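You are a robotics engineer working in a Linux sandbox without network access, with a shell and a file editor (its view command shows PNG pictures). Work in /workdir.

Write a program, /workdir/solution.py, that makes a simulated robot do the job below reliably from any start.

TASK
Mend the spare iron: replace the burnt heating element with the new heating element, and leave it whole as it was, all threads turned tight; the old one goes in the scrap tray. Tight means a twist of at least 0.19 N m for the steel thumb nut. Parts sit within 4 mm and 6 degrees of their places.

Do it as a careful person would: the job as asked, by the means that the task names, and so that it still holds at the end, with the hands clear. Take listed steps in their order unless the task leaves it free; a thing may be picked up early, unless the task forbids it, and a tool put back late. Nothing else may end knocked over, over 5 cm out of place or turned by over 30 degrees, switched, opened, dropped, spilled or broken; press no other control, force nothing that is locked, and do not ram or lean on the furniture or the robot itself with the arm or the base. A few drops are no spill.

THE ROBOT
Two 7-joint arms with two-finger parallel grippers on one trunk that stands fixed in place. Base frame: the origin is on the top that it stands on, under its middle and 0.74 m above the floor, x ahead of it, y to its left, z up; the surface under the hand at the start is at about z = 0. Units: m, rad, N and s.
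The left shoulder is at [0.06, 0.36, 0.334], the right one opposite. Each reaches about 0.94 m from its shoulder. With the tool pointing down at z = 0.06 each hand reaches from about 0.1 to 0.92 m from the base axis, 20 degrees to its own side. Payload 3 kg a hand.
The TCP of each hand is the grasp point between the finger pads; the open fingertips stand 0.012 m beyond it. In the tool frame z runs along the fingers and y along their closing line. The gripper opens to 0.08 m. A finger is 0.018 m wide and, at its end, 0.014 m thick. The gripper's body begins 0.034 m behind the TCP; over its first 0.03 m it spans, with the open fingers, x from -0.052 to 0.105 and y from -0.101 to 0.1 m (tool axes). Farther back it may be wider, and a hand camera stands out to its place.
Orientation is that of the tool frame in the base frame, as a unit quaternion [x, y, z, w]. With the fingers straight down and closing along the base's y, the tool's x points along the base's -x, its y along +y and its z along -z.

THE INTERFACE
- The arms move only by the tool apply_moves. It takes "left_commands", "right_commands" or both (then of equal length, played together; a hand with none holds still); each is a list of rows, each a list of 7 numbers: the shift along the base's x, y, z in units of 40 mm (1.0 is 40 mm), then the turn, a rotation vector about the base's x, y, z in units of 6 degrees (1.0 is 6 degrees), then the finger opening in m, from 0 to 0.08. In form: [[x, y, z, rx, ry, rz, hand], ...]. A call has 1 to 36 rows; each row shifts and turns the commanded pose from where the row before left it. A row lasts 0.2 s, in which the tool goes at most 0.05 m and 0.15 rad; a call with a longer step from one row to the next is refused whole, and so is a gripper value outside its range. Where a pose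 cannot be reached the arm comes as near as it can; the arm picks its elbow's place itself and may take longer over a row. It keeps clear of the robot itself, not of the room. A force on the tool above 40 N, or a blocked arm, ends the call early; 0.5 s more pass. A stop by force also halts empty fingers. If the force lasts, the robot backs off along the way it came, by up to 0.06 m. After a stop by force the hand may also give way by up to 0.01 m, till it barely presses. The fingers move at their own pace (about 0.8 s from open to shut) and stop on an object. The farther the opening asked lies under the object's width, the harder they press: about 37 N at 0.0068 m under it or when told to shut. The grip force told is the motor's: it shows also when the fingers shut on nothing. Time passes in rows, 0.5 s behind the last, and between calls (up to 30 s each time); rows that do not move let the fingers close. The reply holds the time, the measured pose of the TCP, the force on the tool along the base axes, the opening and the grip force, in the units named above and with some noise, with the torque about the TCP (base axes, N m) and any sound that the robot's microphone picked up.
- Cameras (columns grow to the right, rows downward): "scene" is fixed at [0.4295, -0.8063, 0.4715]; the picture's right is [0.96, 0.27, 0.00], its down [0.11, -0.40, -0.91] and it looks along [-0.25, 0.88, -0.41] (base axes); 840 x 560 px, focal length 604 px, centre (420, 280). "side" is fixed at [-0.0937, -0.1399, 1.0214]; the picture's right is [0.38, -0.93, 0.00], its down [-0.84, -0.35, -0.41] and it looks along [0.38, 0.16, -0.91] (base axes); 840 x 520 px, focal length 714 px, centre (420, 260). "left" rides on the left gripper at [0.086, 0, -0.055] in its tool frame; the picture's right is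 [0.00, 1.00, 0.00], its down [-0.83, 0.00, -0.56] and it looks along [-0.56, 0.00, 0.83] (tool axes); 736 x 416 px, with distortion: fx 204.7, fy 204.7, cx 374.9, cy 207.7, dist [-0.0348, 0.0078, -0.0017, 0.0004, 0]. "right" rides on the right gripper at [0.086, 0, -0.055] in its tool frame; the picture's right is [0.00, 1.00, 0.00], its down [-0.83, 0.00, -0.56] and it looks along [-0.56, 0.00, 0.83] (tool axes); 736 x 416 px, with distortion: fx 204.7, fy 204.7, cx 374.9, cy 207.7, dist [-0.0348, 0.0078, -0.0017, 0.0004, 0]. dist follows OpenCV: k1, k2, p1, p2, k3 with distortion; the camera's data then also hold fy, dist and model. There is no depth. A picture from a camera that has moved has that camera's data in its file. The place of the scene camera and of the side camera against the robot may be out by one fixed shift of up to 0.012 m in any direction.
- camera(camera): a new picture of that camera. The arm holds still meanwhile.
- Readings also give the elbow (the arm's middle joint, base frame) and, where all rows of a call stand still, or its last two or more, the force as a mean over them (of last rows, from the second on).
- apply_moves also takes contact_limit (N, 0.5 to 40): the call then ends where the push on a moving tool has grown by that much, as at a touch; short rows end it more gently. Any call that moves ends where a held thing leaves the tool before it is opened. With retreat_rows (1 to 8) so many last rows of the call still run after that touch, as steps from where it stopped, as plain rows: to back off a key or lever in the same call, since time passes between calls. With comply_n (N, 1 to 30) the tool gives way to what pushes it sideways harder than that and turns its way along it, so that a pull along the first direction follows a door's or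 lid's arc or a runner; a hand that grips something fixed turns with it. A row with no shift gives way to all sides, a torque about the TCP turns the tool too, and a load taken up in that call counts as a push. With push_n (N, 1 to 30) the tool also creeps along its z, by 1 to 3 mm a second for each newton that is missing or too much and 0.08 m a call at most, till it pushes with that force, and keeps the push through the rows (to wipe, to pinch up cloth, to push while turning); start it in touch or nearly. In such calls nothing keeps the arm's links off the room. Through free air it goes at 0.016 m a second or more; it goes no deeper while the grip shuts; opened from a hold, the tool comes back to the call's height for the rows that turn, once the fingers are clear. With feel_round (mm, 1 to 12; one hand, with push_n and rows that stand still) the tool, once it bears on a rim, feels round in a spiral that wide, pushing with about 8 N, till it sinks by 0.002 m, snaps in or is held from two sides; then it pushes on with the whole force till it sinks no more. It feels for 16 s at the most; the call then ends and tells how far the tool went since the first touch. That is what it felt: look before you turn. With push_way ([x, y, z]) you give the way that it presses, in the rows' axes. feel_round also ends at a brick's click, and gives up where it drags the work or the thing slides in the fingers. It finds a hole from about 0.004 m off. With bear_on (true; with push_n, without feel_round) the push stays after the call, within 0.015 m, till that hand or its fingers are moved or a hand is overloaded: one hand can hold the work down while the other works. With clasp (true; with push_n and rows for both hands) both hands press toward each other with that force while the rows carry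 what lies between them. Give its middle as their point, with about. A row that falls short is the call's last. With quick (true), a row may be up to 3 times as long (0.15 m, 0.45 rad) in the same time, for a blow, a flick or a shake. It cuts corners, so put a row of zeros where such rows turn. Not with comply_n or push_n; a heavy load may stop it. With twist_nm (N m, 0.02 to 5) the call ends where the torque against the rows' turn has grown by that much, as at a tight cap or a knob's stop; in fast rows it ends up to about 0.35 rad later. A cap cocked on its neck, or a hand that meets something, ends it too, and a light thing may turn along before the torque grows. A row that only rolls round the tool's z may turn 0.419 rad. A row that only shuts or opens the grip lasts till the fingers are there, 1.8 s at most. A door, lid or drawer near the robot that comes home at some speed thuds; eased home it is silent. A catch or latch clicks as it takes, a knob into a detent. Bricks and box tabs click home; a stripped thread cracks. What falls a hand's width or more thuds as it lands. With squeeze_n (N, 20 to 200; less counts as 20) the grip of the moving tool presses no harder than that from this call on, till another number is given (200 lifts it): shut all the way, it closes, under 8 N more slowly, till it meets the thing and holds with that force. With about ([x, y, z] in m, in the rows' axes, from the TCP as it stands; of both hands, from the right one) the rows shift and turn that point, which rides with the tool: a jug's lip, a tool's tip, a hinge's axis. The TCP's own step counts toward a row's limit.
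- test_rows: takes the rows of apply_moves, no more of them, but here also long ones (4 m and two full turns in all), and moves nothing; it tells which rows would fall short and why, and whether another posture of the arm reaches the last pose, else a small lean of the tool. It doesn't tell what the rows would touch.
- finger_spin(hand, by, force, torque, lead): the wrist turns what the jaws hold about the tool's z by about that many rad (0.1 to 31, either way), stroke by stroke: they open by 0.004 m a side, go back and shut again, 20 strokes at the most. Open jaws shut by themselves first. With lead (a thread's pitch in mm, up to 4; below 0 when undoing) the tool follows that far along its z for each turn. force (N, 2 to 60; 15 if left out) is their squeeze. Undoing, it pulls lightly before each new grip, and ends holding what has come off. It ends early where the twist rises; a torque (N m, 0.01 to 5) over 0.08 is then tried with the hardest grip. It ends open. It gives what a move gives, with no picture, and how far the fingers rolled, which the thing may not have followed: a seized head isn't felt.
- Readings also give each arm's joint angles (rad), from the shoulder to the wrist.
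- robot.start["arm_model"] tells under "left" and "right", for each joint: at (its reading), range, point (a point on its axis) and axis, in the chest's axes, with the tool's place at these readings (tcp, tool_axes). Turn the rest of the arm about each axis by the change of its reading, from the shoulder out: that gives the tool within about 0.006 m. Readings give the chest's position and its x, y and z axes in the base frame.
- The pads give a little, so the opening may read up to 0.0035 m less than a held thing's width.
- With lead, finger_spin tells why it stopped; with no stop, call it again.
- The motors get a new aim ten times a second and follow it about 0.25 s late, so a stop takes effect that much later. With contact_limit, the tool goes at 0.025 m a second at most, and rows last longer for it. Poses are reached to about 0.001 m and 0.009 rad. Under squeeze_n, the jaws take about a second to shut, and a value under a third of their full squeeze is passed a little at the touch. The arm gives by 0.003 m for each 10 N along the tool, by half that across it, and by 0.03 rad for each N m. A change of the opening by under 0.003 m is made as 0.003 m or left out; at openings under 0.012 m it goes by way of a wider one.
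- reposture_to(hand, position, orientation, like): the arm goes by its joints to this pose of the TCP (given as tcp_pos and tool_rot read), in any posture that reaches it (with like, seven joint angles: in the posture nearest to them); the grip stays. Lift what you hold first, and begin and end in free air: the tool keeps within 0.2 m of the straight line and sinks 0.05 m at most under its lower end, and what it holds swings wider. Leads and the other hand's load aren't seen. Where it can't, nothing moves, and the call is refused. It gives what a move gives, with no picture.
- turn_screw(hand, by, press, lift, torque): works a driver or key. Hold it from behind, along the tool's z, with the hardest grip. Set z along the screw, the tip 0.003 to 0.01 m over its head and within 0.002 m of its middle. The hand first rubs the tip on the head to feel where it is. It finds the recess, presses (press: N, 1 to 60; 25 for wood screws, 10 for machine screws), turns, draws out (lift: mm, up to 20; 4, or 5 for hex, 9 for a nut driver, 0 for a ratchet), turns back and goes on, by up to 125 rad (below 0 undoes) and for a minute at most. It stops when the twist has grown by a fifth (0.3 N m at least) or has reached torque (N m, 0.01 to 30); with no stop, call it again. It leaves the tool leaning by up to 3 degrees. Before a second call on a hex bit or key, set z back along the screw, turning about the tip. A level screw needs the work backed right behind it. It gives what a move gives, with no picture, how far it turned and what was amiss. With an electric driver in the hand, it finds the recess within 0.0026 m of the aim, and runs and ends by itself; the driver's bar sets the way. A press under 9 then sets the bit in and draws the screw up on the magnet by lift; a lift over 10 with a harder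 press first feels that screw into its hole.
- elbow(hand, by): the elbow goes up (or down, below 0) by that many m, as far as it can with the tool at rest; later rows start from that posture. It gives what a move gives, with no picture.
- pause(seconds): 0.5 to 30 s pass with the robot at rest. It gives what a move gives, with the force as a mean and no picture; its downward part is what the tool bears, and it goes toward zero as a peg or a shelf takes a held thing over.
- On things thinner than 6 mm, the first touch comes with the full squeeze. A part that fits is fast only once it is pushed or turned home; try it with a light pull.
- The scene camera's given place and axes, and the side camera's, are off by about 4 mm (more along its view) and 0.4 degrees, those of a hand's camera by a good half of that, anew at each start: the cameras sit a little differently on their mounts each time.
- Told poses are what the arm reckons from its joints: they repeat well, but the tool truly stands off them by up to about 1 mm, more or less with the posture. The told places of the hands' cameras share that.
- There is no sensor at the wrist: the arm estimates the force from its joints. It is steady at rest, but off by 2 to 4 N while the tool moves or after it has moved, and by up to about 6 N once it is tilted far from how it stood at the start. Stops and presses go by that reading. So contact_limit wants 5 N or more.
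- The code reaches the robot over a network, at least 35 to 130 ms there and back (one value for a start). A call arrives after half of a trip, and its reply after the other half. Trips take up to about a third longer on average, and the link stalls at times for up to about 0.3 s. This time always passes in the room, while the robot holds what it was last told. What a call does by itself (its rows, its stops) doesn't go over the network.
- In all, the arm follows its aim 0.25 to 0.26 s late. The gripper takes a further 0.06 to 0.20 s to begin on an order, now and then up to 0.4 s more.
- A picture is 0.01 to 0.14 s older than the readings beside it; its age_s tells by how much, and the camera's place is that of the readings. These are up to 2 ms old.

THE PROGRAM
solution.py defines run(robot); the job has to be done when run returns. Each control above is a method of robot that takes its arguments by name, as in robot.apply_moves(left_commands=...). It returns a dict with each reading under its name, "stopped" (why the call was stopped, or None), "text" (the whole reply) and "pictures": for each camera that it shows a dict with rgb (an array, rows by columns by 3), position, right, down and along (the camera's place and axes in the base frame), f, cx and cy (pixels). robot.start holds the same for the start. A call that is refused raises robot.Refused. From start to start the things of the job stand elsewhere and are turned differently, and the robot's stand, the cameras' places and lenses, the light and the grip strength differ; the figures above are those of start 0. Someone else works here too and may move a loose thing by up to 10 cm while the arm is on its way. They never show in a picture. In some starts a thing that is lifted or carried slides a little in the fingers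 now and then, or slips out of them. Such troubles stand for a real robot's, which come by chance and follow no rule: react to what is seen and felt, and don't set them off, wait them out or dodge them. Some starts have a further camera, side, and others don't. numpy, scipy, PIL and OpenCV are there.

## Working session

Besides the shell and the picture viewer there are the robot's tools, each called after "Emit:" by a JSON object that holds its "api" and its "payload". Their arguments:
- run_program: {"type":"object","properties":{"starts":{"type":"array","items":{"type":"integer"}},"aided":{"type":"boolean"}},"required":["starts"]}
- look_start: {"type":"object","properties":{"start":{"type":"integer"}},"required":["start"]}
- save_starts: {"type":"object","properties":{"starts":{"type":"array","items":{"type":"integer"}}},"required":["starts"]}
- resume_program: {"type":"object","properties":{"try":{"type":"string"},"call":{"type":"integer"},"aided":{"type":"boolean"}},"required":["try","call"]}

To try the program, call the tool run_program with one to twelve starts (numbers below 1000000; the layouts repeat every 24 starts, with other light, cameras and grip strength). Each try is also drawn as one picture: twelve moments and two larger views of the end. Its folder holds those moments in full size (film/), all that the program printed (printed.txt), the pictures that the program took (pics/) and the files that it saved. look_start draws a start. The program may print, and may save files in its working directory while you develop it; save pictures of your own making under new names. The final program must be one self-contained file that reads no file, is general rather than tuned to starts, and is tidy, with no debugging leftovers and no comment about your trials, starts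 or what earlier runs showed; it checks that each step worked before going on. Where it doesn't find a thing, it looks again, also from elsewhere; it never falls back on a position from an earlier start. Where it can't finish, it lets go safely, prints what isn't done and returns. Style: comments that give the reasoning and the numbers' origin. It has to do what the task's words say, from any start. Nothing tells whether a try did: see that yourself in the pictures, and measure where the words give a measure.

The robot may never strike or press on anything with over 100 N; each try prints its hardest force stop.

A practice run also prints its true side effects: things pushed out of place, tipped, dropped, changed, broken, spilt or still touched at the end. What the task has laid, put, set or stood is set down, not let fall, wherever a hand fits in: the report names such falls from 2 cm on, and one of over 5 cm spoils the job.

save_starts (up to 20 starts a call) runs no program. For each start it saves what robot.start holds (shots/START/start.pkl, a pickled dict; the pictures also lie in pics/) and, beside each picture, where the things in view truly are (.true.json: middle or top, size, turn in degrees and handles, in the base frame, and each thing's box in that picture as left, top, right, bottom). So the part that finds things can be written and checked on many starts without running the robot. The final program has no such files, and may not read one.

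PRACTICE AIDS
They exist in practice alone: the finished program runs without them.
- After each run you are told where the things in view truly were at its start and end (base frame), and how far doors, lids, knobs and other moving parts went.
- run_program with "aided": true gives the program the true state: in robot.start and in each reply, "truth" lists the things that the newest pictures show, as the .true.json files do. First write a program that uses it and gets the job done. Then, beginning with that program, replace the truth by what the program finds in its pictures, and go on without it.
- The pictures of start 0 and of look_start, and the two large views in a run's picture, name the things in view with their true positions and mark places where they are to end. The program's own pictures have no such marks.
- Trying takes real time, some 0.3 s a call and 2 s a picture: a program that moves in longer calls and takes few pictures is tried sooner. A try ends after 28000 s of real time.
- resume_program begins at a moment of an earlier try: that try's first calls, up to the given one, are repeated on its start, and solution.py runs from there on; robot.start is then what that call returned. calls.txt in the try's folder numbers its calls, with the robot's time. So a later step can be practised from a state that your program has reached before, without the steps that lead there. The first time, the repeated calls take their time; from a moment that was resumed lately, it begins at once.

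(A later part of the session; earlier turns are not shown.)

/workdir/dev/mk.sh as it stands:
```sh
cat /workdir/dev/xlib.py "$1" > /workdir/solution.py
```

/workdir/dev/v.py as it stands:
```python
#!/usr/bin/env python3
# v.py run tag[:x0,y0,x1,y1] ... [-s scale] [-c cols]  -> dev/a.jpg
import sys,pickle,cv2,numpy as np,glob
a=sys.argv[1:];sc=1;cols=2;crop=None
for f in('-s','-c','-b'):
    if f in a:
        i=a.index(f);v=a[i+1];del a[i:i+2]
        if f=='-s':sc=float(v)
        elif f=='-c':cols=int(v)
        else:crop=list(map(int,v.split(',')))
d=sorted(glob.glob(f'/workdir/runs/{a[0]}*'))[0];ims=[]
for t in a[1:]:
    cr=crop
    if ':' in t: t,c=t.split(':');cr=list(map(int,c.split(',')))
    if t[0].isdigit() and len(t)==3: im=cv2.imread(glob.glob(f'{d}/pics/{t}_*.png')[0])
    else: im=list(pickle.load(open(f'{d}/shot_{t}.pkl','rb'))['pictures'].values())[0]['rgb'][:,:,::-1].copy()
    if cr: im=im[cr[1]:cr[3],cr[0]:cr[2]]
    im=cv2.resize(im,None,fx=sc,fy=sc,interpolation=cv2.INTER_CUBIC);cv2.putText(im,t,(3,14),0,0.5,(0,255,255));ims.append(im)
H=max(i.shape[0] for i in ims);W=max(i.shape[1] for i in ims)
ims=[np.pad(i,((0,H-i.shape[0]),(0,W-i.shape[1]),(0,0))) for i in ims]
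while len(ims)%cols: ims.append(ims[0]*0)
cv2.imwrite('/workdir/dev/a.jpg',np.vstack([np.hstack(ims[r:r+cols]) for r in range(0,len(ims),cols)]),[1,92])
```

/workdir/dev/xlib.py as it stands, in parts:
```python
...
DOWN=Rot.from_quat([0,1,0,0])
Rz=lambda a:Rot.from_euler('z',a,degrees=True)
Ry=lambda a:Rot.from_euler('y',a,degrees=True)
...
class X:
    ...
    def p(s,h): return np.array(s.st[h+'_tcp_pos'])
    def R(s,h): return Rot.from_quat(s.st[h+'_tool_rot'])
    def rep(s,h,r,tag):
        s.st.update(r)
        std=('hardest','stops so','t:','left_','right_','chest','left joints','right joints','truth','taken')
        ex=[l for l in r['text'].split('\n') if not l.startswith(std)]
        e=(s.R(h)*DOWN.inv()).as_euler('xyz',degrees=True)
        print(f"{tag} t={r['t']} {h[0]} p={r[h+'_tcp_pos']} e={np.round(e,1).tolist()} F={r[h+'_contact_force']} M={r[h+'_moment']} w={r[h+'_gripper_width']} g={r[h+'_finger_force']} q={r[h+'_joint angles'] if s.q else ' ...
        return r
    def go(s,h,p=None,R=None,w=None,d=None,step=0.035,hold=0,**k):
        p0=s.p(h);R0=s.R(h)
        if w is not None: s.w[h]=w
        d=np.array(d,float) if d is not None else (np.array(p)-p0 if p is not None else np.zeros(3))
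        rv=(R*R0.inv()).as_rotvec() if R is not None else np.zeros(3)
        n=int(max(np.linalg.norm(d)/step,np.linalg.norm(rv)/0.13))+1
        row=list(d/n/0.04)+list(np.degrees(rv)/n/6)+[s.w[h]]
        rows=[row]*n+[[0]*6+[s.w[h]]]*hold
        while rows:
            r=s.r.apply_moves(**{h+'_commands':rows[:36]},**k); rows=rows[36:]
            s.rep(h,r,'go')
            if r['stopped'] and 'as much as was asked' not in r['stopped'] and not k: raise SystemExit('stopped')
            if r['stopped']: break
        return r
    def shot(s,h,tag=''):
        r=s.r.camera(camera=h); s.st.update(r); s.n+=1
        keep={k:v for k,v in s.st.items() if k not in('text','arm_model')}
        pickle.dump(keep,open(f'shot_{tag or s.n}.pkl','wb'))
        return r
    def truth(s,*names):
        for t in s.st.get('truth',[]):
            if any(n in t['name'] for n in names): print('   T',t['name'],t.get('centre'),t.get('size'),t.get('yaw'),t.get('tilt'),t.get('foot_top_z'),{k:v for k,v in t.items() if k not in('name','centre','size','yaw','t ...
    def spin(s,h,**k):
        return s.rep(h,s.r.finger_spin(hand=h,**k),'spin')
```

View /workdir/dev/a.jpg

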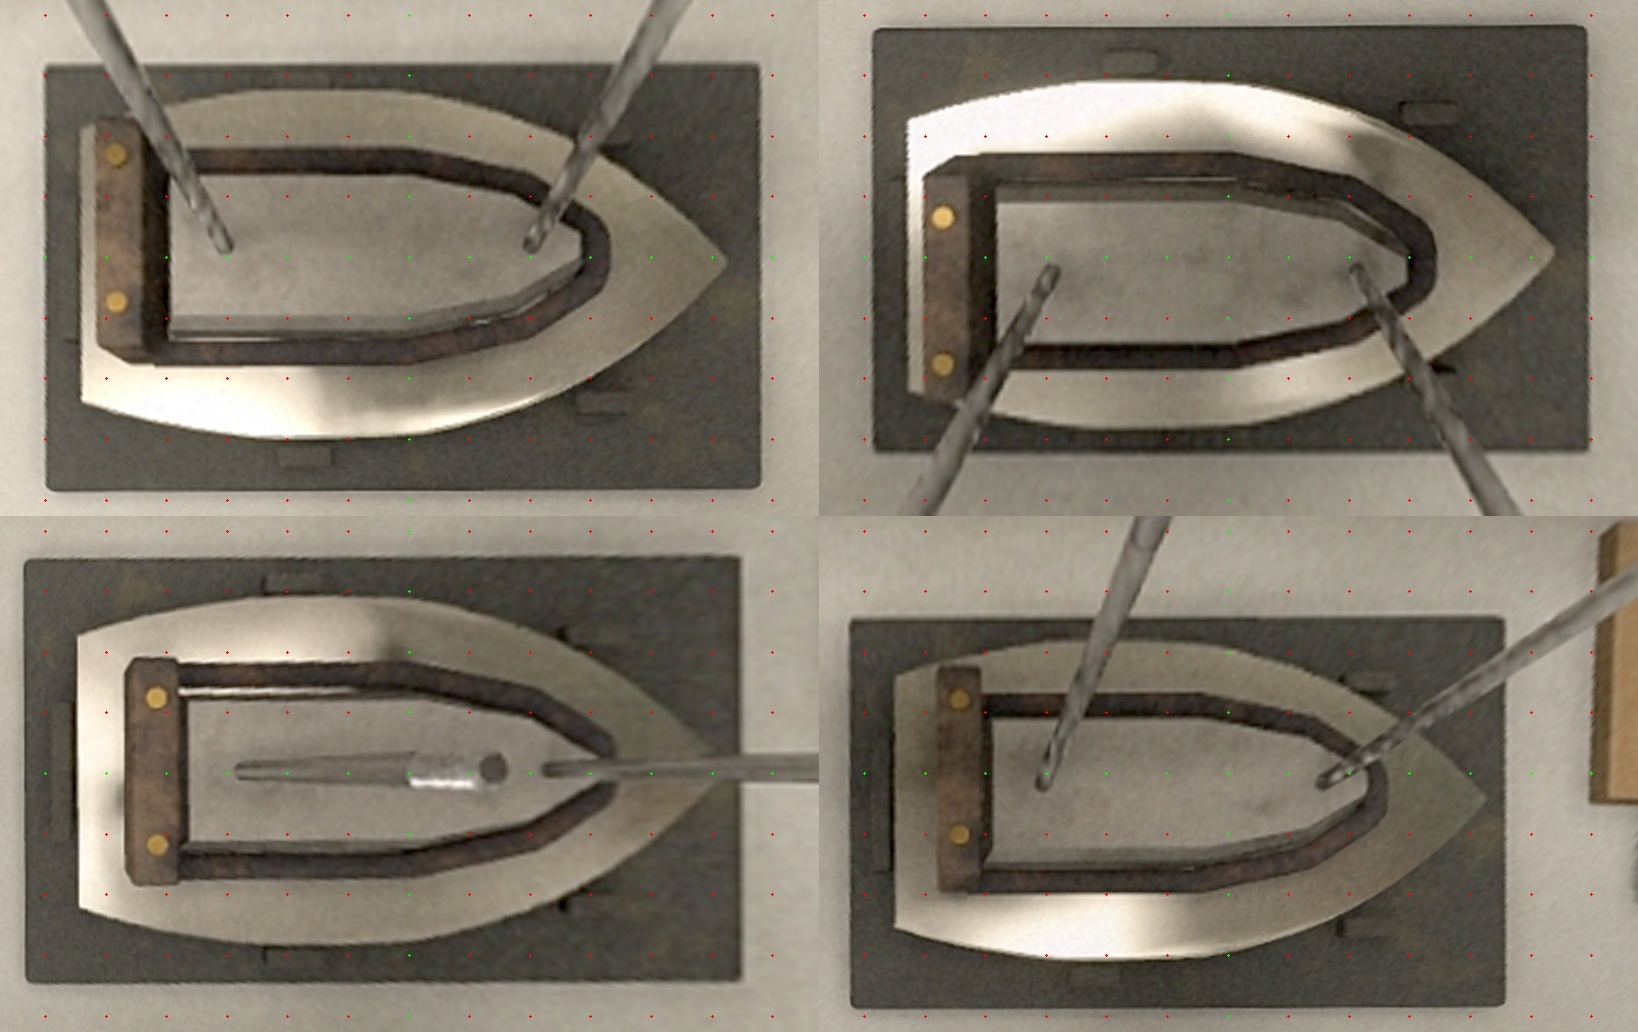

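```bash
cd /workdir; cat > dev/e10.py <<'E'
def run(robot):
    x=X(robot); L='left'; Q=Ry(20)*DOWN
    g=np.array([0.255,0.0375,0.042])
    x.go(L,g+[0,0,0.13],Q,w=0.026); x.go(L,g+[0,0,0.13],Q); x.shot(L,'o0')
    x.go(L,g+[0,0,0.03],contact_limit=6); x.shot(L,'o1')
    r=x.go(L,g,contact_limit=6); x.shot(L,'o2')
    if r['stopped']: return
    x.go(L,w=0.0); x.shot(L,'og')
    x.go(L,d=[0,0,0.025],step=0.003,hold=3); x.shot(L,'oup0'); x.truth('burnt','sole')
    for dx,dy,a in[(0.002,0,0),(0.004,0,0),(0,0.002,0),(0,-0.002,0),(0,0.004,0),(0,-0.004,0),(0,0,2)]:
        print('try',dx,dy,a)
        x.go(L,g+[dx,dy,0.025],Rz(a)*Q)
        x.go(L,d=[0,0,-0.028],contact_limit=6,step=0.002); x.shot(L,'t'); x.truth('burnt')
        x.go(L,d=[0,0,0.025],step=0.005)
    x.go(L,g+[0,0,0.025],Q)
    x.go(L,g+[0,0,0.135],step=0.02); x.shot(L,'oup'); x.truth('burnt','sole')
E
sh dev/mk.sh dev/e10.py
```

```text
(no output)
```

Emit:
{"api": "resume_program", "payload": {"try": "runs/012_start0", "call": 138, "aided": true}}

```text
start 0: the program ran to its end; ended at 562 s after 7 calls; force stops 0; side effects: si sole is still touched; picture: runs/013_start0/film.png
truly, at the start (base frame, m): heating element middle [0.257, -0.294, 0.019], turned 140.0 degrees; iron cover middle [0.235, -0.047, 0.044], turned -90.0 degrees; iron handle middle [0.235, -0.041, 0.089], turned -90.0 degrees; steel thumb nut middle [0.235, 0.008, 0.134], turned -90.0 degrees; steel thumb nut middle [0.235, -0.09, 0.134], turned -90.0 degrees; scrap top [0.274, 0.247, 0.004], turned -108.0 degrees; spare iron leaflet middle [0.516, -0.062, 0.133], turned -89.0 degrees; spare part board middle [0.291, -0.321, 0.004], turned -92.0 degrees; scrap tray middle [0.274, 0.247, 0.015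], turned -108.0 degrees; spare iron sole middle [0.235, -0.05, 0.074], turned -90.0 degrees; repair mat middle [0.235, -0.05, 0.008], turned -90.0 degrees
truly, at the end (base frame, m): heating element middle [0.257, -0.294, 0.019], turned 140.0 degrees; iron cover middle [0.431, 0.366, 0.034], turned -91.0 degrees; iron handle middle [0.531, 0.37, 0.037], turned -90.0 degrees; steel thumb nut middle [0.451, 0.48, 0.009], turned -95.0 degrees; steel thumb nut middle [0.511, 0.479, 0.009], turned 72.0 degrees; burnt heating element middle [0.235, -0.038, 0.029], turned -90.0 degrees; scrap top [0.274, 0.247, 0.004], turned -108.0 degrees; spare iron sole middle [0.235, -0.05, 0.074], turned -90.0 degrees; repair mat middle [0.235, -0.05, 0.007], turned -90.0 degrees; scrap tray middle [0.274, 0.247, 0.015], turned -108.0 degrees; spare iron leaflet middle [0.516, -0.062, 0.133], turned -89.0 degrees; olive t-shirt middle [0.373, -0.546, 0.049], its own corners (two of the hem, then the upper outer ends) [[0.39, -0.625, 0.006], [0.361, -0.53, 0.005], [0.481, -0.617, 0.017], [0.317, -0.61, 0.005]], the middle of its top edge [0.41, -0.463, 0.011], 11% lying open; spare part board middle [0.291, -0.321, 0.004], turned -92.0 degrees; tee tub middle [0.39, -0.545, 0.04], turned -90.0 degrees; pressing cloth middle [0.168, -0.563, 0.023], its own corners [[0.121, -0.641, 0.026], [0.22, -0.636, 0.01], [0.213, -0.489, 0.03], [0.079, -0.504, 0.029]], 31% lying open
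go t=554.5 l p=[0.2556, 0.0371, 0.1731] e=[-0.0, 19.9, -0.2] F=[-0.6, 0.4, 0.7] M=[-0.31, 0.0, -0.05] w=0.0261 g=0.0 q= sh=(200, 28)  
go t=555.3 l p=[0.2543, 0.0371, 0.1716] e=[-0.1, 19.8, -0.1] F=[-0.4, 0.1, 0.9] M=[-0.3, 0.06, -0.08] w=0.0261 g=0.0 q= sh=(201, 28)  
go t=560.0 l p=[0.2554, 0.0378, 0.072] e=[-0.1, 19.8, -0.1] F=[-1.0, -0.3, 1.9] M=[-0.32, 0.0, -0.18] w=0.0261 g=0.2 q= sh=(206, 27)  
go t=562.1 l p=[0.2549, 0.0376, 0.0445] e=[-0.1, 19.8, -0.1] F=[0.0, 0.1, 2.6] M=[-0.39, -0.02, -0.23] w=0.0261 g=0.0 q= sh=(221, 29) stopped in row 1 (left hand): the force on the tool changed by as much as was asked; the c
```

```bash
cd /workdir; cut -c1-150 runs/013_start0/printed.txt | sed 's/M=\[[^]]*\]//; s/q= sh.*)//' | head -24;  grep -E "try|stopped|T burnt" runs/013_start0/printed.txt | cut -c1-100 | tail -22; python3 dev/v.py 013 o0 o2 og oup -s 1.0 -c 2
```

```text
go t=554.5 l p=[0.2556, 0.0371, 0.1731] e=[-0.0, 19.9, -0.2] F=[-0.6, 0.4, 0.7]  w=0.0261 g=0.0   
go t=555.3 l p=[0.2543, 0.0371, 0.1716] e=[-0.1, 19.8, -0.1] F=[-0.4, 0.1, 0.9]  w=0.0261 g=0.0   
go t=560.0 l p=[0.2554, 0.0378, 0.072] e=[-0.1, 19.8, -0.1] F=[-1.0, -0.3, 1.9]  w=0.0261 g=0.2   
go t=562.1 l p=[0.2549, 0.0376, 0.0445] e=[-0.1, 19.8, -0.1] F=[0.0, 0.1, 2.6]  w=0.0261 g=0.0  stopped in row 1
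go t=562.1 l p=[0.2549, 0.0376, 0.0445] e=[-0.1, 19.8, -0.1] F=[0.0, 0.1, 2.6] M=[-0.39, -0.02, -0.2Traceback (most recent call last):
  File "/workdir/dev/v.py", line 16, in <module>
    else: im=list(pickle.load(open(f'{d}/shot_{t}.pkl','rb'))['pictures'].values())[0]['rgb'][:,:,::-1].copy()
                              ~~~~^^^^^^^^^^^^^^^^^^^^^^^^^^
FileNotFoundError: [Errno 2] No such file or directory: '/workdir/runs/013_start0/shot_og.pkl'
```

View /workdir/dev/a.jpg

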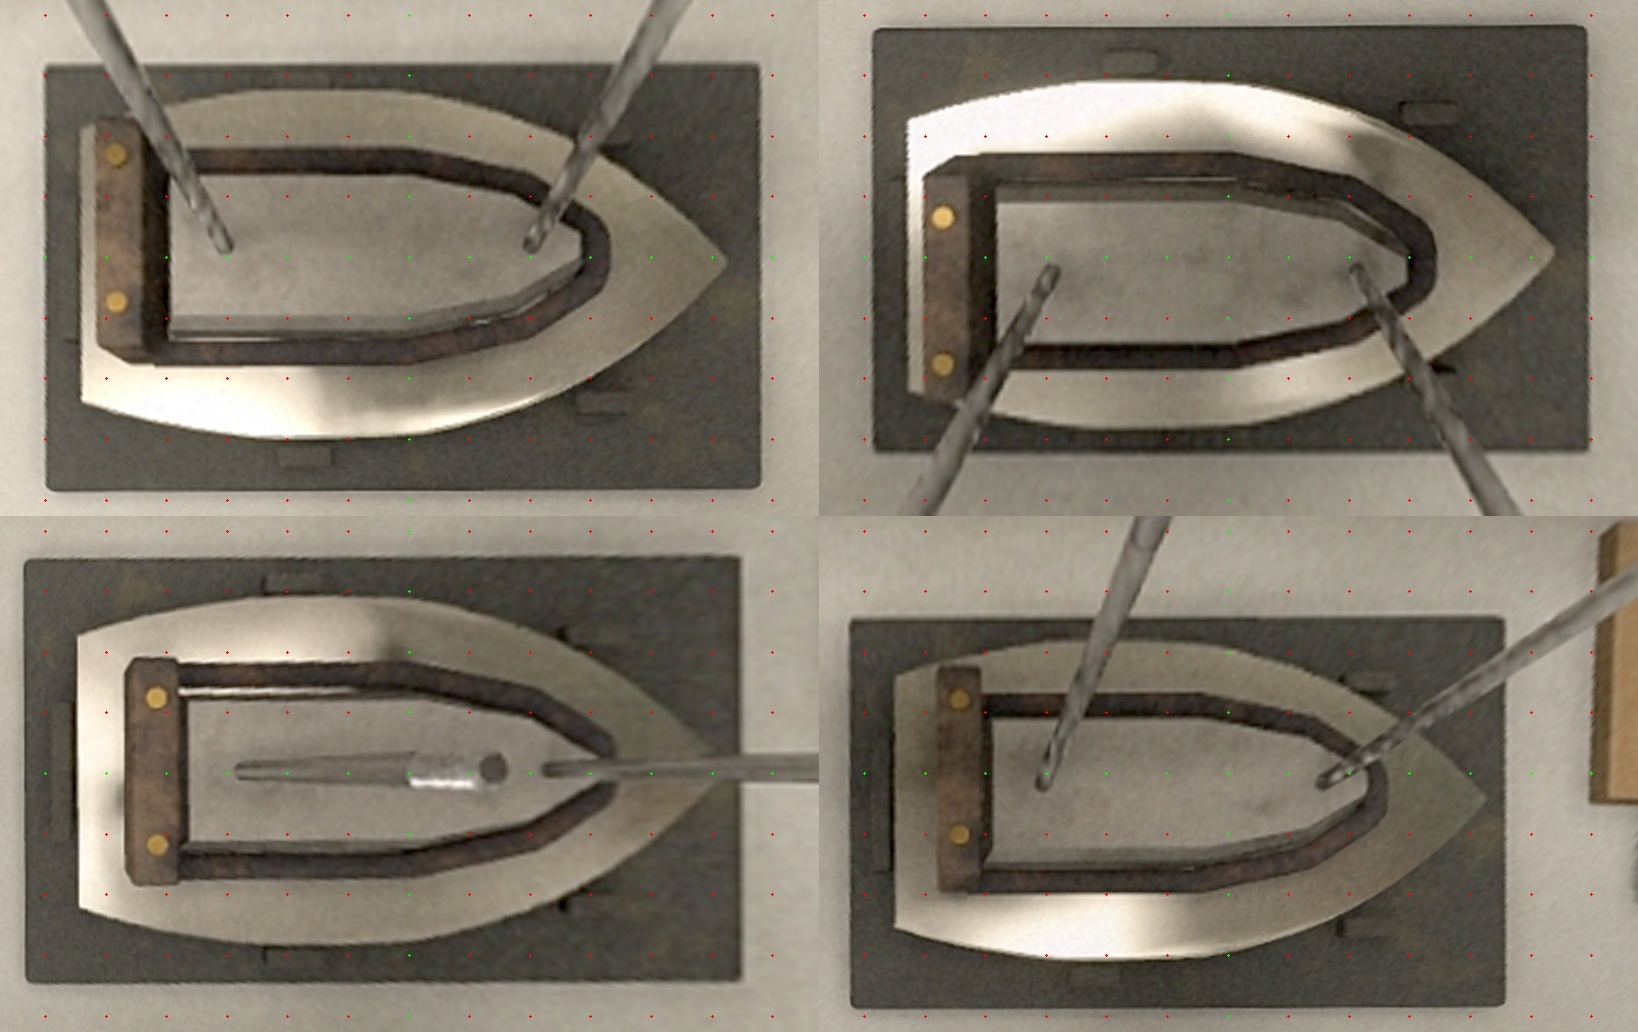

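```bash
cd /workdir; tail -1 runs/013_start0/calls.txt; python3 - <<'E'
s=open('dev/e10.py').read()
a=s.index("    x.go(L,g+[0,0,0.13],Q,w");b=s.index("    x.go(L,w=0.0)")
s=s[:a]+"    x.go(L,g,Q)\n"+s[b:]
s=s.replace("0.042]","0.046]")
open('dev/e10.py','w').write(s)
E
sh dev/mk.sh dev/e10.py
```

```text
145 562.2 s camera
```

Emit:
{"api": "resume_program", "payload": {"try": "runs/013_start0", "call": 145, "aided": true}}

```text
start 0: the program ran to its end; ended at 612 s after 36 calls; force stops 0; side effects: si burnt is still touched; picture: runs/014_start0/film.png
truly, at the start (base frame, m): heating element middle [0.257, -0.294, 0.019], turned 140.0 degrees; iron cover middle [0.235, -0.047, 0.044], turned -90.0 degrees; iron handle middle [0.235, -0.041, 0.089], turned -90.0 degrees; steel thumb nut middle [0.235, 0.008, 0.134], turned -90.0 degrees; steel thumb nut middle [0.235, -0.09, 0.134], turned -90.0 degrees; scrap top [0.274, 0.247, 0.004], turned -108.0 degrees; spare iron leaflet middle [0.516, -0.062, 0.133], turned -89.0 degrees; spare part board middle [0.291, -0.321, 0.004], turned -92.0 degrees; scrap tray middle [0.274, 0.247, 0.015], turned -108.0 degrees; spare iron sole middle [0.235, -0.05, 0.074], turned -90.0 degrees; repair mat middle [0.235, -0.05, 0.008], turned -90.0 degrees
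truly, at the end (base frame, m): heating element middle [0.257, -0.294, 0.019], turned 140.0 degrees; iron cover middle [0.431, 0.366, 0.034], turned -91.0 degrees; iron handle middle [0.531, 0.37, 0.037], turned -90.0 degrees; steel thumb nut middle [0.511, 0.479, 0.009], turned 72.0 degrees; burnt heating element middle [0.235, -0.038, 0.166], turned -90.0 degrees; scrap top [0.274, 0.247, 0.004], turned -108.0 degrees; spare iron sole middle [0.235, -0.05, 0.075], turned -90.0 degrees; repair mat middle [0.235, -0.05, 0.008], turned -90.0 degrees; scrap tray middle [0.274, 0.247, 0.015], turned -108.0 degrees; spare iron leaflet middle [0.516, -0.062, 0.133], turned -89.0 degrees; olive t-shirt middle [0.373, -0.546, 0.049], its own corners (two of the hem, then the upper outer ends) [[0.39, -0.625, 0.006], [0.361, -0.53, 0.005], [0.481, -0.617, 0.017], [0.317, -0.61, 0.005]], the middle of its top edge [0.41, -0.463, 0.011], 11% lying open; tee tub middle [0.39, -0.545, 0.04], turned -90.0 degrees; spare part board middle [0.291, -0.321, 0.004], turned -92.0 degrees; pressing cloth middle [0.168, -0.563, 0.023], its own corners [[0.121, -0.641, 0.026], [0.22, -0.636, 0.01], [0.213, -0.489, 0.03], [0.079, -0.504, 0.029]], 31% lying open
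ng element [0.235, -0.04, 0.032] [0.166, 0.076, 0.026] -90.0 0 [0.019, 0.046] {}
go t=591.4 l p=[0.2551, 0.035, 0.075] e=[0.2, 20.0, 0.0] F=[-0.4, 1.0, -1.2] M=[-0.35, 0.01, -0.1] w=0.0146 g=36.8 q= sh=(211, 28)  
try 0 0.004 0
go t=592.2 l p=[0.2548, 0.0415, 0.0712] e=[-0.2, 19.9, 0.3] F=[-0.3, 0.5, -0.2] M=[-0.22, -0.02, -0.05] w=0.0146 g=37.0 q= sh=(211, 28)  
go t=595.9 l p=[0.2552, 0.0405, 0.0467] e=[-0.5, 20.0, 0.3] F=[-1.3, -0.3, -0.3] M=[-0.49, -0.05, -0.07] w=0.0146 g=36.6 q= sh=(222, 30) stopped in row 15 (left hand): the force on the tool changed by as much as was asked; the  
   T burnt heating element [0.235, -0.036, 0.032] [0.166, 0.076, 0.026] -89.0 2 [0.017, 0.048] {}
go t=597.8 l p=[0.2548, 0.0418, 0.0717] e=[-0.2, 20.0, -0.0] F=[0.6, 1.0, -1.8] M=[-0.47, 0.2, -0.23] w=0.0146 g=36.7 q= sh=(211, 28)  
try 0 -0.004 0
go t=598.6 l p=[0.2558, 0.033, 0.0705] e=[0.0, 19.9, 0.1] F=[0.6, 2.3, -0.8] M=[-0.5, 0.23, -0.21] w=0.0146 g=37.1 q= sh=(215, 28)  
go t=600.9 l p=[0.2557, 0.0338, 0.0587] e=[0.0, 19.9, 0.0] F=[-0.7, 0.6, -0.8] M=[-0.42, -0.05, -0.32] w=0.0146 g=36.4 q= sh=(220, 29) stopped in row 8 (left hand): the force on the tool changed by as much as was asked; the c 
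   T burnt heating element [0.236, -0.042, 0.044] [0.166, 0.076, 0.026] -90.0 1 [0.029, 0.058] {}
go t=602.8 l p=[0.255, 0.0336, 0.0841] e=[0.0, 20.0, 0.1] F=[-0.5, 0.8, -0.7] M=[-0.41, 0.0, -0.14] w=0.0146 g=36.8 q= sh=(209, 27)  
try 0 0 2
go t=603.5 l p=[0.2561, 0.037, 0.0705] e=[0.2, 19.9, 1.9] F=[-3.1, 1.1, -0.5] M=[-0.36, -0.29, -0.15] w=0.0146 g=36.9 q= sh=(214, 28)  
go t=607.1 l p=[0.2551, 0.0369, 0.0461] e=[0.2, 19.9, 1.7] F=[-0.8, -0.1, 0.3] M=[-0.27, 0.16, -0.32] w=0.0146 g=36.9 q= sh=(227, 30) stopped in row 15 (left hand): the force on the tool changed by as much as was asked; the  
   T burnt heating element [0.236, -0.039, 0.03] [0.166, 0.076, 0.026] -89.0 1 [0.016, 0.044] {}
go t=609.0 l p=[0.2557, 0.0375, 0.0717] e=[0.2, 19.9, 1.9] F=[-0.6, 0.2, -0.5] M=[-0.19, 0.03, -0.3] w=0.0146 g=36.7 q= sh=(214, 28)  
go t=609.8 l p=[0.2545, 0.0374, 0.0701] e=[-0.2, 19.7, 0.3] F=[0.4, -0.2, 0.1] M=[-0.18, 0.05, -0.26] w=0.0146 g=37.2 q= sh=(215, 28)  
go t=611.8 l p=[0.2554, 0.0374, 0.182] e=[-0.2, 19.7, 0.3] F=[-0.3, 1.1, -1.1] M=[-0.53, -0.01, -0.15] w=0.0146 g=37.2 q= sh=(199, 28)  
   T burnt heating element [0.235, -0.038, 0.166] [0.166, 0.076, 0.026] -90.0 1 [0.152, 0.18] {}
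   T spare iron sole [0.235, -0.05, 0.075] [0.222, 0.12, 0.133] -90.0 0 [0.008, 0.141] {}
```

```bash
cd /workdir; cut -c1-150 runs/014_start0/printed.txt | sed 's/M=\[[^]]*\]//; s/q= sh.*)//' | head -5;  grep -E "try|stopped|T burnt" runs/014_start0/printed.txt | cut -c1-92 | tail -23; rm dev/a.jpg; python3 dev/v.py 014 og oup -s 1.0 -c 2
```

```text
go t=563.0 l p=[0.2558, 0.0378, 0.0463] e=[0.2, 20.4, 0.5] F=[-0.2, 0.8, 0.5]  w=0.0261 g=0.0   
go t=564.0 l p=[0.2557, 0.0377, 0.0463] e=[0.2, 20.4, 0.5] F=[-0.3, 0.8, 0.6]  w=0.0146 g=36.9   
go t=567.2 l p=[0.2556, 0.0379, 0.0714] e=[0.3, 20.4, 0.5] F=[-1.1, 0.3, -1.3]  w=0.0146 g=37.2   
   T burnt heating element [0.235, -0.038, 0.054] [0.166, 0.076, 0.026] -90.0 0 [0.041, 0.067] {}
   T spare iron sole [0.235, -0.05, 0.075] [0.222, 0.12, 0.133] -90.0 0 [0.008, 0.141] {}
   T burnt heating element [0.235, -0.038, 0.054] [0.166, 0.076, 0.026] -90.0 0 [0.041, 0.06
try 0.002 0 0
go t=571.6 l p=[0.2563, 0.0369, 0.0463] e=[-0.1, 20.1, -0.1] F=[0.0, 0.3, -0.2] M=[-0.31, -0
   T burnt heating element [0.236, -0.039, 0.03] [0.166, 0.076, 0.026] -90.0 0 [0.016, 0.043
try 0.004 0 0
go t=577.2 l p=[0.259, 0.0377, 0.0531] e=[0.1, 19.8, 0.0] F=[-1.7, 1.2, 0.6] M=[-0.37, 0.03,
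   T burnt heating element [0.238, -0.038, 0.036] [0.166, 0.076, 0.026] -90.0 0 [0.023, 0.04
try 0 0.002 0
go t=583.6 l p=[0.2553, 0.0392, 0.046] e=[-0.4, 20.0, -0.2] F=[0.4, 1.3, 2.0] M=[-0.38, 0.09
   T burnt heating element [0.234, -0.036, 0.03] [0.166, 0.076, 0.026] -90.0 0 [0.016, 0.043
try 0 -0.002 0
go t=589.5 l p=[0.2558, 0.0358, 0.0496] e=[0.2, 20.0, 0.0] F=[-0.2, 1.8, -0.2] M=[-0.45, -0.
   T burnt heating element [0.235, -0.04, 0.032] [0.166, 0.076, 0.026] -90.0 0 [0.019, 0.046
try 0 0.004 0
go t=595.9 l p=[0.2552, 0.0405, 0.0467] e=[-0.5, 20.0, 0.3] F=[-1.3, -0.3, -0.3] M=[-0.49, -
   T burnt heating element [0.235, -0.036, 0.032] [0.166, 0.076, 0.026] -89.0 2 [0.017, 0.04
try 0 -0.004 0
go t=600.9 l p=[0.2557, 0.0338, 0.0587] e=[0.0, 19.9, 0.0] F=[-0.7, 0.6, -0.8] M=[-0.42, -0.
   T burnt heating element [0.236, -0.042, 0.044] [0.166, 0.076, 0.026] -90.0 1 [0.029, 0.05
try 0 0 2
go t=607.1 l p=[0.2551, 0.0369, 0.0461] e=[0.2, 19.9, 1.7] F=[-0.8, -0.1, 0.3] M=[-0.27, 0.1
   T burnt heating element [0.236, -0.039, 0.03] [0.166, 0.076, 0.026] -89.0 1 [0.016, 0.044
   T burnt heating element [0.235, -0.038, 0.166] [0.166, 0.076, 0.026] -90.0 1 [0.152, 0.18
```

View /workdir/dev/a.jpg

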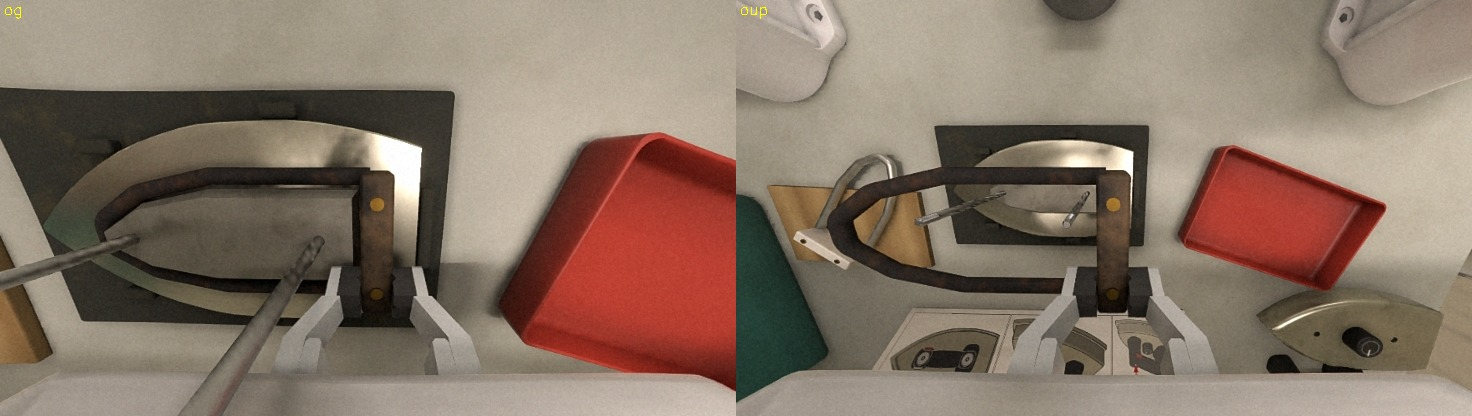

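```bash
cd /workdir
python3 - <<'E'
s=open('dev/xlib.py').read()
s=s.replace("        p0=s.p(h);R0=s.R(h)\n","        p0,R0=s.c.get(h,(s.p(h),s.R(h)))\n")
s=s.replace("        rows=[row]*n+","        s.c[h]=(p0+d,R if R is not None else R0)\n        rows=[row]*n+")
s=s.replace("            if r['stopped']: break\n","""            if r['stopped']:
                u=d/(np.linalg.norm(d)+1e-9); s.c[h]=(p0+u*(u@(s.p(h)-p0)),R0) if 'row\\'s line' in r['stopped'] else (s.p(h),s.R(h)); break
""")
s=s.replace("        s.n=0;","        s.c={}; s.quiet=False; s.n=0;")
s=s.replace("        print(f\"{tag} t=","        if not s.quiet or r['stopped'] or ex or tag!='go': print(f\"{tag} t=")
s=s.replace("return s.rep(h,s.r.finger_spin(hand=h,**k),'spin')","s.c.pop(h,None); return s.rep(h,s.r.finger_spin(hand=h,**k),'spin')")
s=s.replace(" M={r[h+'_moment']}","").replace("q={r[h+'_joint angles'] if s.q else ''} ","{r[h+'_joint angles'] if s.q else ''} ").replace("[:90]","[:30]")
open('dev/xlib.py','w').write(s)
E
cat > dev/e11.py <<'E'
def run(robot):
    x=X(robot); L='left'; x.w[L]=0; x.quiet=True
    Q=x.R(L); g=x.p(L); cover=g[2]<0.21
    top=0.068+(0.141-0.049)+0.006 if cover else 0.114+(0.141-0.052)+0.006
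    g[2]=top
    for dx,dy,a in[(0,0,0),(0.0015,0,0),(0.003,0,0),(-0.003,0,0),(0,0.002,0),(0,-0.003,0),(0,0,2),(0,0,4),(0.0045,0,0)]:
        x.go(L,g+[dx,dy,0],Rz(a)*Q,hold=2)
        r=x.go(L,d=[0,0,-0.03],contact_limit=6,step=0.002); print('try',dx,dy,a,'sank',round(top-x.p(L)[2],4),np.round(x.p(L)-g,4),r['left_contact_force'])
        if r['stopped']:
            r=x.go(L,d=[0,0,0],hold=3,push_n=8,feel_round=5); x.c.pop(L); print('  felt to',np.round(x.p(L)-g,4),[l for l in r['text'].split('\n') if not l.startswith(('left','right','chest','t:'))])
        x.shot(L,'t'); x.truth('cover' if cover else 'handle')
        x.go(L,d=[0,0,top-x.p(L)[2]],step=0.005)
    x.go(L,g,Q,hold=2)
    x.quiet=False
    x.go(L,d=[0,0,-0.11],contact_limit=8,step=0.004); x.go(L,w=0.045);x.shot(L,'t'); x.truth('cover','handle','sole')
E
sh dev/mk.sh dev/e11.py
```

```text
(no output)
```

Emit:
{"api": "resume_program", "payload": {"try": "runs/012_start0", "call": 113, "aided": true}}

```text
start 0: the program ran to its end; ended at 682 s after 48 calls; force stops 0; side effects: none; picture: runs/015_start0/film.png
truly, at the start (base frame, m): heating element middle [0.257, -0.294, 0.019], turned 140.0 degrees; iron cover middle [0.235, -0.047, 0.044], turned -90.0 degrees; iron handle middle [0.235, -0.041, 0.089], turned -90.0 degrees; steel thumb nut middle [0.235, 0.008, 0.134], turned -90.0 degrees; steel thumb nut middle [0.235, -0.09, 0.134], turned -90.0 degrees; scrap top [0.274, 0.247, 0.004], turned -108.0 degrees; spare iron leaflet middle [0.516, -0.062, 0.133], turned -89.0 degrees; spare part board middle [0.291, -0.321, 0.004], turned -92.0 degrees; scrap tray middle [0.274, 0.247, 0.015], turned -108.0 degrees; spare iron sole middle [0.235, -0.05,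 0.074], turned -90.0 degrees; repair mat middle [0.235, -0.05, 0.008], turned -90.0 degrees
truly, at the end (base frame, m): heating element middle [0.257, -0.294, 0.019], turned 140.0 degrees; iron cover middle [0.234, -0.045, 0.044], turned -90.0 degrees; iron handle middle [0.531, 0.37, 0.037], turned -90.0 degrees; steel thumb nut middle [0.451, 0.48, 0.009], turned -95.0 degrees; steel thumb nut middle [0.511, 0.479, 0.009], turned 72.0 degrees; scrap top [0.274, 0.247, 0.004], turned -108.0 degrees; spare iron sole middle [0.235, -0.048, 0.075], turned -90.0 degrees; repair mat middle [0.235, -0.049, 0.008], turned -90.0 degrees; spare iron leaflet middle [0.516, -0.062, 0.133], turned -89.0 degrees; spare part board middle [0.291, -0.321, 0.004], turned -92.0 degrees; scrap tray middle [0.274, 0.247, 0.015], turned -108.0 degrees; olive t-shirt middle [0.373, -0.546, 0.049], its own corners (two of the hem, then the upper outer ends) [[0.39, -0.625, 0.006], [0.361, -0.53, 0.005], [0.481, -0.617, 0.017], [0.317, -0.61, 0.005]], the middle of its top edge [0.41, -0.463, 0.011], 11% lying open; tee tub middle [0.39, -0.545, 0.04], turned -90.0 degrees; pressing cloth middle [0.168, -0.563, 0.023], its own corners [[0.121, -0.641, 0.026], [0.22, -0.636, 0.01], [0.213, -0.489, 0.03], [0.079, -0.504, 0.029]], 31% lying open
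he first touch: [0.0001, 0.0017, -0.0794]
  felt to [ 0.0003 -0.0014 -0.0878] ['the left tool went since the first touch: [0.0001, 0.0017, -0.0794]']
   T iron cover [0.235, -0.047, 0.057] [0.21, 0.109, 0.052] -90.0 0 [0.031, 0.083] {}
go t=610.6 l p=[0.2353, -0.0404, 0.1395] e=[-0.0, 0.6, -52.9] F=[0.2, 1.0, 1.0] w=0.0312 g=37.4  sh=(255, 27) stopped in row 16 (left hand): 
try 0 0 2 sank 0.0265 [ 0.0008 -0.0002 -0.0265] [0.2, 1.0, 1.0]
go t=621.0 l p=[0.2342, -0.0415, 0.0645] e=[0.0, -1.8, -54.0] F=[-2.0, 2.3, 10.9] w=0.0312 g=37.3  sh=(280, 27)  the left tool went since the first touch: [-0.0009, -0.001, -0.074]
  felt to [-0.0003 -0.0013 -0.1015] ['the left tool went since the first touch: [-0.0009, -0.001, -0.074]']
   T iron cover [0.235, -0.048, 0.044] [0.21, 0.109, 0.052] -89.0 0 [0.018, 0.07] {}
go t=629.0 l p=[0.2336, -0.0401, 0.1549] e=[0.3, 0.4, -50.9] F=[-1.0, -1.0, -1.4] w=0.0312 g=36.9  sh=(255, 28) stopped in row 7 (left hand):  
try 0 0 4 sank 0.0111 [-0.0009  0.0001 -0.0111] [-1.0, -1.0, -1.4]
go t=645.6 l p=[0.2354, -0.04, 0.074] e=[0.8, 1.0, -53.3] F=[0.2, -0.5, -0.5] w=0.0312 g=37.2  sh=(273, 27)  the left tool went since the first touch: [0.0022, 0.0, -0.0796]
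  felt to [ 0.0009  0.0002 -0.092 ] ['the left tool went since the first touch: [0.0022, 0.0, -0.0796]']
   T iron cover [0.235, -0.045, 0.053] [0.21, 0.109, 0.052] -89.0 5 [0.016, 0.09] {}
go t=653.4 l p=[0.2388, -0.0409, 0.1565] e=[-0.2, 0.3, -55.2] F=[-0.8, -0.4, -1.6] w=0.0312 g=37.6  sh=(237, 24) stopped in row 8 (left hand):  
try 0.0045 0 0 sank 0.0095 [ 0.0043 -0.0007 -0.0095] [-0.8, -0.4, -1.6]
go t=673.4 l p=[0.2343, -0.0392, 0.0768] e=[0.7, 2.8, -53.1] F=[0.0, -1.2, -1.2] w=0.0312 g=37.2  sh=(265, 27)  the left tool went since the first touch: [-0.0046, 0.0016, -0.0773]
  felt to [-0.0002  0.001  -0.0892] ['the left tool went since the first touch: [-0.0046, 0.0016, -0.0773]']
   T iron cover [0.234, -0.044, 0.055] [0.21, 0.109, 0.052] -90.0 6 [0.017, 0.094] {}
go t=681.3 l p=[0.2349, -0.0403, 0.1422] e=[-0.3, 0.4, -54.7] F=[-0.8, 0.1, -1.4] w=0.0312 g=36.8  sh=(232, 22) stopped in row 9 (left hand):  
go t=682.3 l p=[0.2349, -0.0403, 0.1423] e=[-0.3, 0.4, -54.7] F=[-0.3, 0.1, 0.7] w=0.0451 g=0.0  sh=(231, 22)  
   T iron cover [0.234, -0.045, 0.044] [0.21, 0.109, 0.052] -90.0 0 [0.018, 0.07] {}
   T iron handle [0.531, 0.37, 0.037] [0.135, 0.055, 0.074] -90.0 0 [0.0, 0.074] {}
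   T spare iron sole [0.235, -0.048, 0.075] [0.222, 0.12, 0.133] -90.0 0 [0.008, 0.141] {}
```

Emit:
{"api": "resume_program", "payload": {"try": "runs/006_start0", "call": 59, "aided": true}}

```text
start 0: the program ran to its end; ended at 574 s after 46 calls; force stops 0; side effects: none; picture: runs/016_start0/film.png
truly, at the start (base frame, m): heating element middle [0.257, -0.294, 0.019], turned 140.0 degrees; iron cover middle [0.235, -0.047, 0.044], turned -90.0 degrees; iron handle middle [0.235, -0.041, 0.089], turned -90.0 degrees; steel thumb nut middle [0.235, 0.008, 0.134], turned -90.0 degrees; steel thumb nut middle [0.235, -0.09, 0.134], turned -90.0 degrees; scrap top [0.274, 0.247, 0.004], turned -108.0 degrees; spare iron leaflet middle [0.516, -0.062, 0.133], turned -89.0 degrees; spare part board middle [0.291, -0.321, 0.004], turned -92.0 degrees; scrap tray middle [0.274, 0.247, 0.015], turned -108.0 degrees; spare iron sole middle [0.235, -0.05, 0.074], turned -90.0 degrees; repair mat middle [0.235, -0.05, 0.008], turned -90.0 degrees
truly, at the end (base frame, m): heating element middle [0.257, -0.294, 0.019], turned 140.0 degrees; iron cover middle [0.236, -0.046, 0.044], turned -90.0 degrees; iron handle middle [0.237, -0.041, 0.089], turned -90.0 degrees; steel thumb nut middle [0.451, 0.48, 0.009], turned -95.0 degrees; steel thumb nut middle [0.511, 0.479, 0.009], turned 72.0 degrees; scrap top [0.274, 0.247, 0.004], turned -108.0 degrees; spare iron sole middle [0.236, -0.05, 0.074], turned -90.0 degrees; repair mat middle [0.235, -0.05, 0.008], turned -90.0 degrees; spare iron leaflet middle [0.516, -0.062, 0.133], turned -89.0 degrees; spare part board middle [0.291, -0.321, 0.004], turned -92.0 degrees; scrap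 tray middle [0.274, 0.247, 0.015], turned -108.0 degrees; olive t-shirt middle [0.373, -0.546, 0.049], its own corners (two of the hem, then the upper outer ends) [[0.39, -0.625, 0.006], [0.361, -0.53, 0.005], [0.481, -0.617, 0.017], [0.317, -0.61, 0.005]], the middle of its top edge [0.41, -0.463, 0.011], 11% lying open; tee tub middle [0.39, -0.545, 0.04], turned -90.0 degrees; pressing cloth middle [0.168, -0.563, 0.023], its own corners [[0.121, -0.641, 0.026], [0.22, -0.636, 0.01], [0.213, -0.489, 0.03], [0.079, -0.504, 0.029]], 31% lying open
0301 g=36.5  sh=(124, 2) stopped in row 12 (left hand): 
try 0 0 2 sank 0.0183 [ 0.      0.     -0.0183] [-0.8, -0.1, -1.5]
go t=529.9 l p=[0.2349, -0.0405, 0.1135] e=[-0.1, -1.1, -90.2] F=[-1.0, -0.8, 0.1] w=0.0301 g=36.7  sh=(81, -3) stopped in row 4 (left hand):  the left tool went since the first touch: [0.0002, 0.0002, -0.0759]
  felt to [ 0.0004  0.     -0.0955] ['the left tool went since the first touch: [0.0002, 0.0002, -0.0759]', 'stopped in row 4 (left hand): it sank and bears again, or is held from two sides; the commanded pose is now the measured one']
   T iron handle [0.235, -0.041, 0.089] [0.135, 0.055, 0.074] -90.0 0 [0.052, 0.126] {}
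go t=537.9 l p=[0.2339, -0.0408, 0.2013] e=[0.0, 0.2, -85.9] F=[0.3, -0.5, 0.5] w=0.0301 g=36.7  sh=(131, 3) stopped in row 7 (left hand):  
try 0 0 4 sank 0.0077 [-0.0006 -0.0003 -0.0077] [0.3, -0.5, 0.5]
go t=550.0 l p=[0.2356, -0.0411, 0.1208] e=[-0.0, -2.1, -89.1] F=[1.4, 0.5, -1.7] w=0.0301 g=36.8  sh=(84, -2)  the left tool went since the first touch: [0.0017, 0.0001, -0.0798]
  felt to [ 0.0011 -0.0006 -0.0882] ['the left tool went since the first touch: [0.0017, 0.0001, -0.0798]']
   T iron handle [0.236, -0.042, 0.096] [0.135, 0.055, 0.074] -89.0 0 [0.059, 0.133] {}
go t=557.4 l p=[0.238, -0.0405, 0.1998] e=[-0.2, 0.3, -89.7] F=[-2.1, 0.9, -1.2] w=0.0301 g=37.8  sh=(128, 3) stopped in row 6 (left hand):  
try 0.0045 0 0 sank 0.0092 [ 0.0035  0.     -0.0092] [-2.1, 0.9, -1.2]
go t=566.4 l p=[0.2354, -0.0385, 0.1723] e=[0.4, -4.5, -88.5] F=[-1.2, 0.3, 0.4] w=0.0301 g=37.1  sh=(122, 2) stopped in row 4 (left hand):  the left tool went since the first touch: [-0.003, 0.0024, -0.0189]
  felt to [ 0.0009  0.002  -0.0367] ['the left tool went since the first touch: [-0.003, 0.0024, -0.0189]', 'stopped in row 4 (left hand): it sank and bears again, or is held from two sides; the commanded pose is now the measured one']
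   T iron handle [0.236, -0.04, 0.148] [0.135, 0.055, 0.074] -88.0 3 [0.107, 0.189] {}
go t=572.6 l p=[0.2342, -0.0409, 0.1742] e=[0.1, 0.1, -89.6] F=[0.4, -1.3, -0.6] w=0.0301 g=36.9  sh=(117, 1) stopped in row 11 (left hand): 
go t=573.6 l p=[0.2342, -0.0409, 0.1743] e=[0.1, 0.1, -89.6] F=[0.0, -0.7, 0.8] w=0.045 g=0.1  sh=(117, 1)  
   T iron cover [0.236, -0.046, 0.044] [0.21, 0.109, 0.052] -90.0 0 [0.018, 0.07] {}
   T iron handle [0.237, -0.041, 0.089] [0.135, 0.055, 0.074] -90.0 0 [0.052, 0.126] {}
   T spare iron sole [0.236, -0.05, 0.074] [0.222, 0.12, 0.133] -90.0 0 [0.008, 0.141] {}
```

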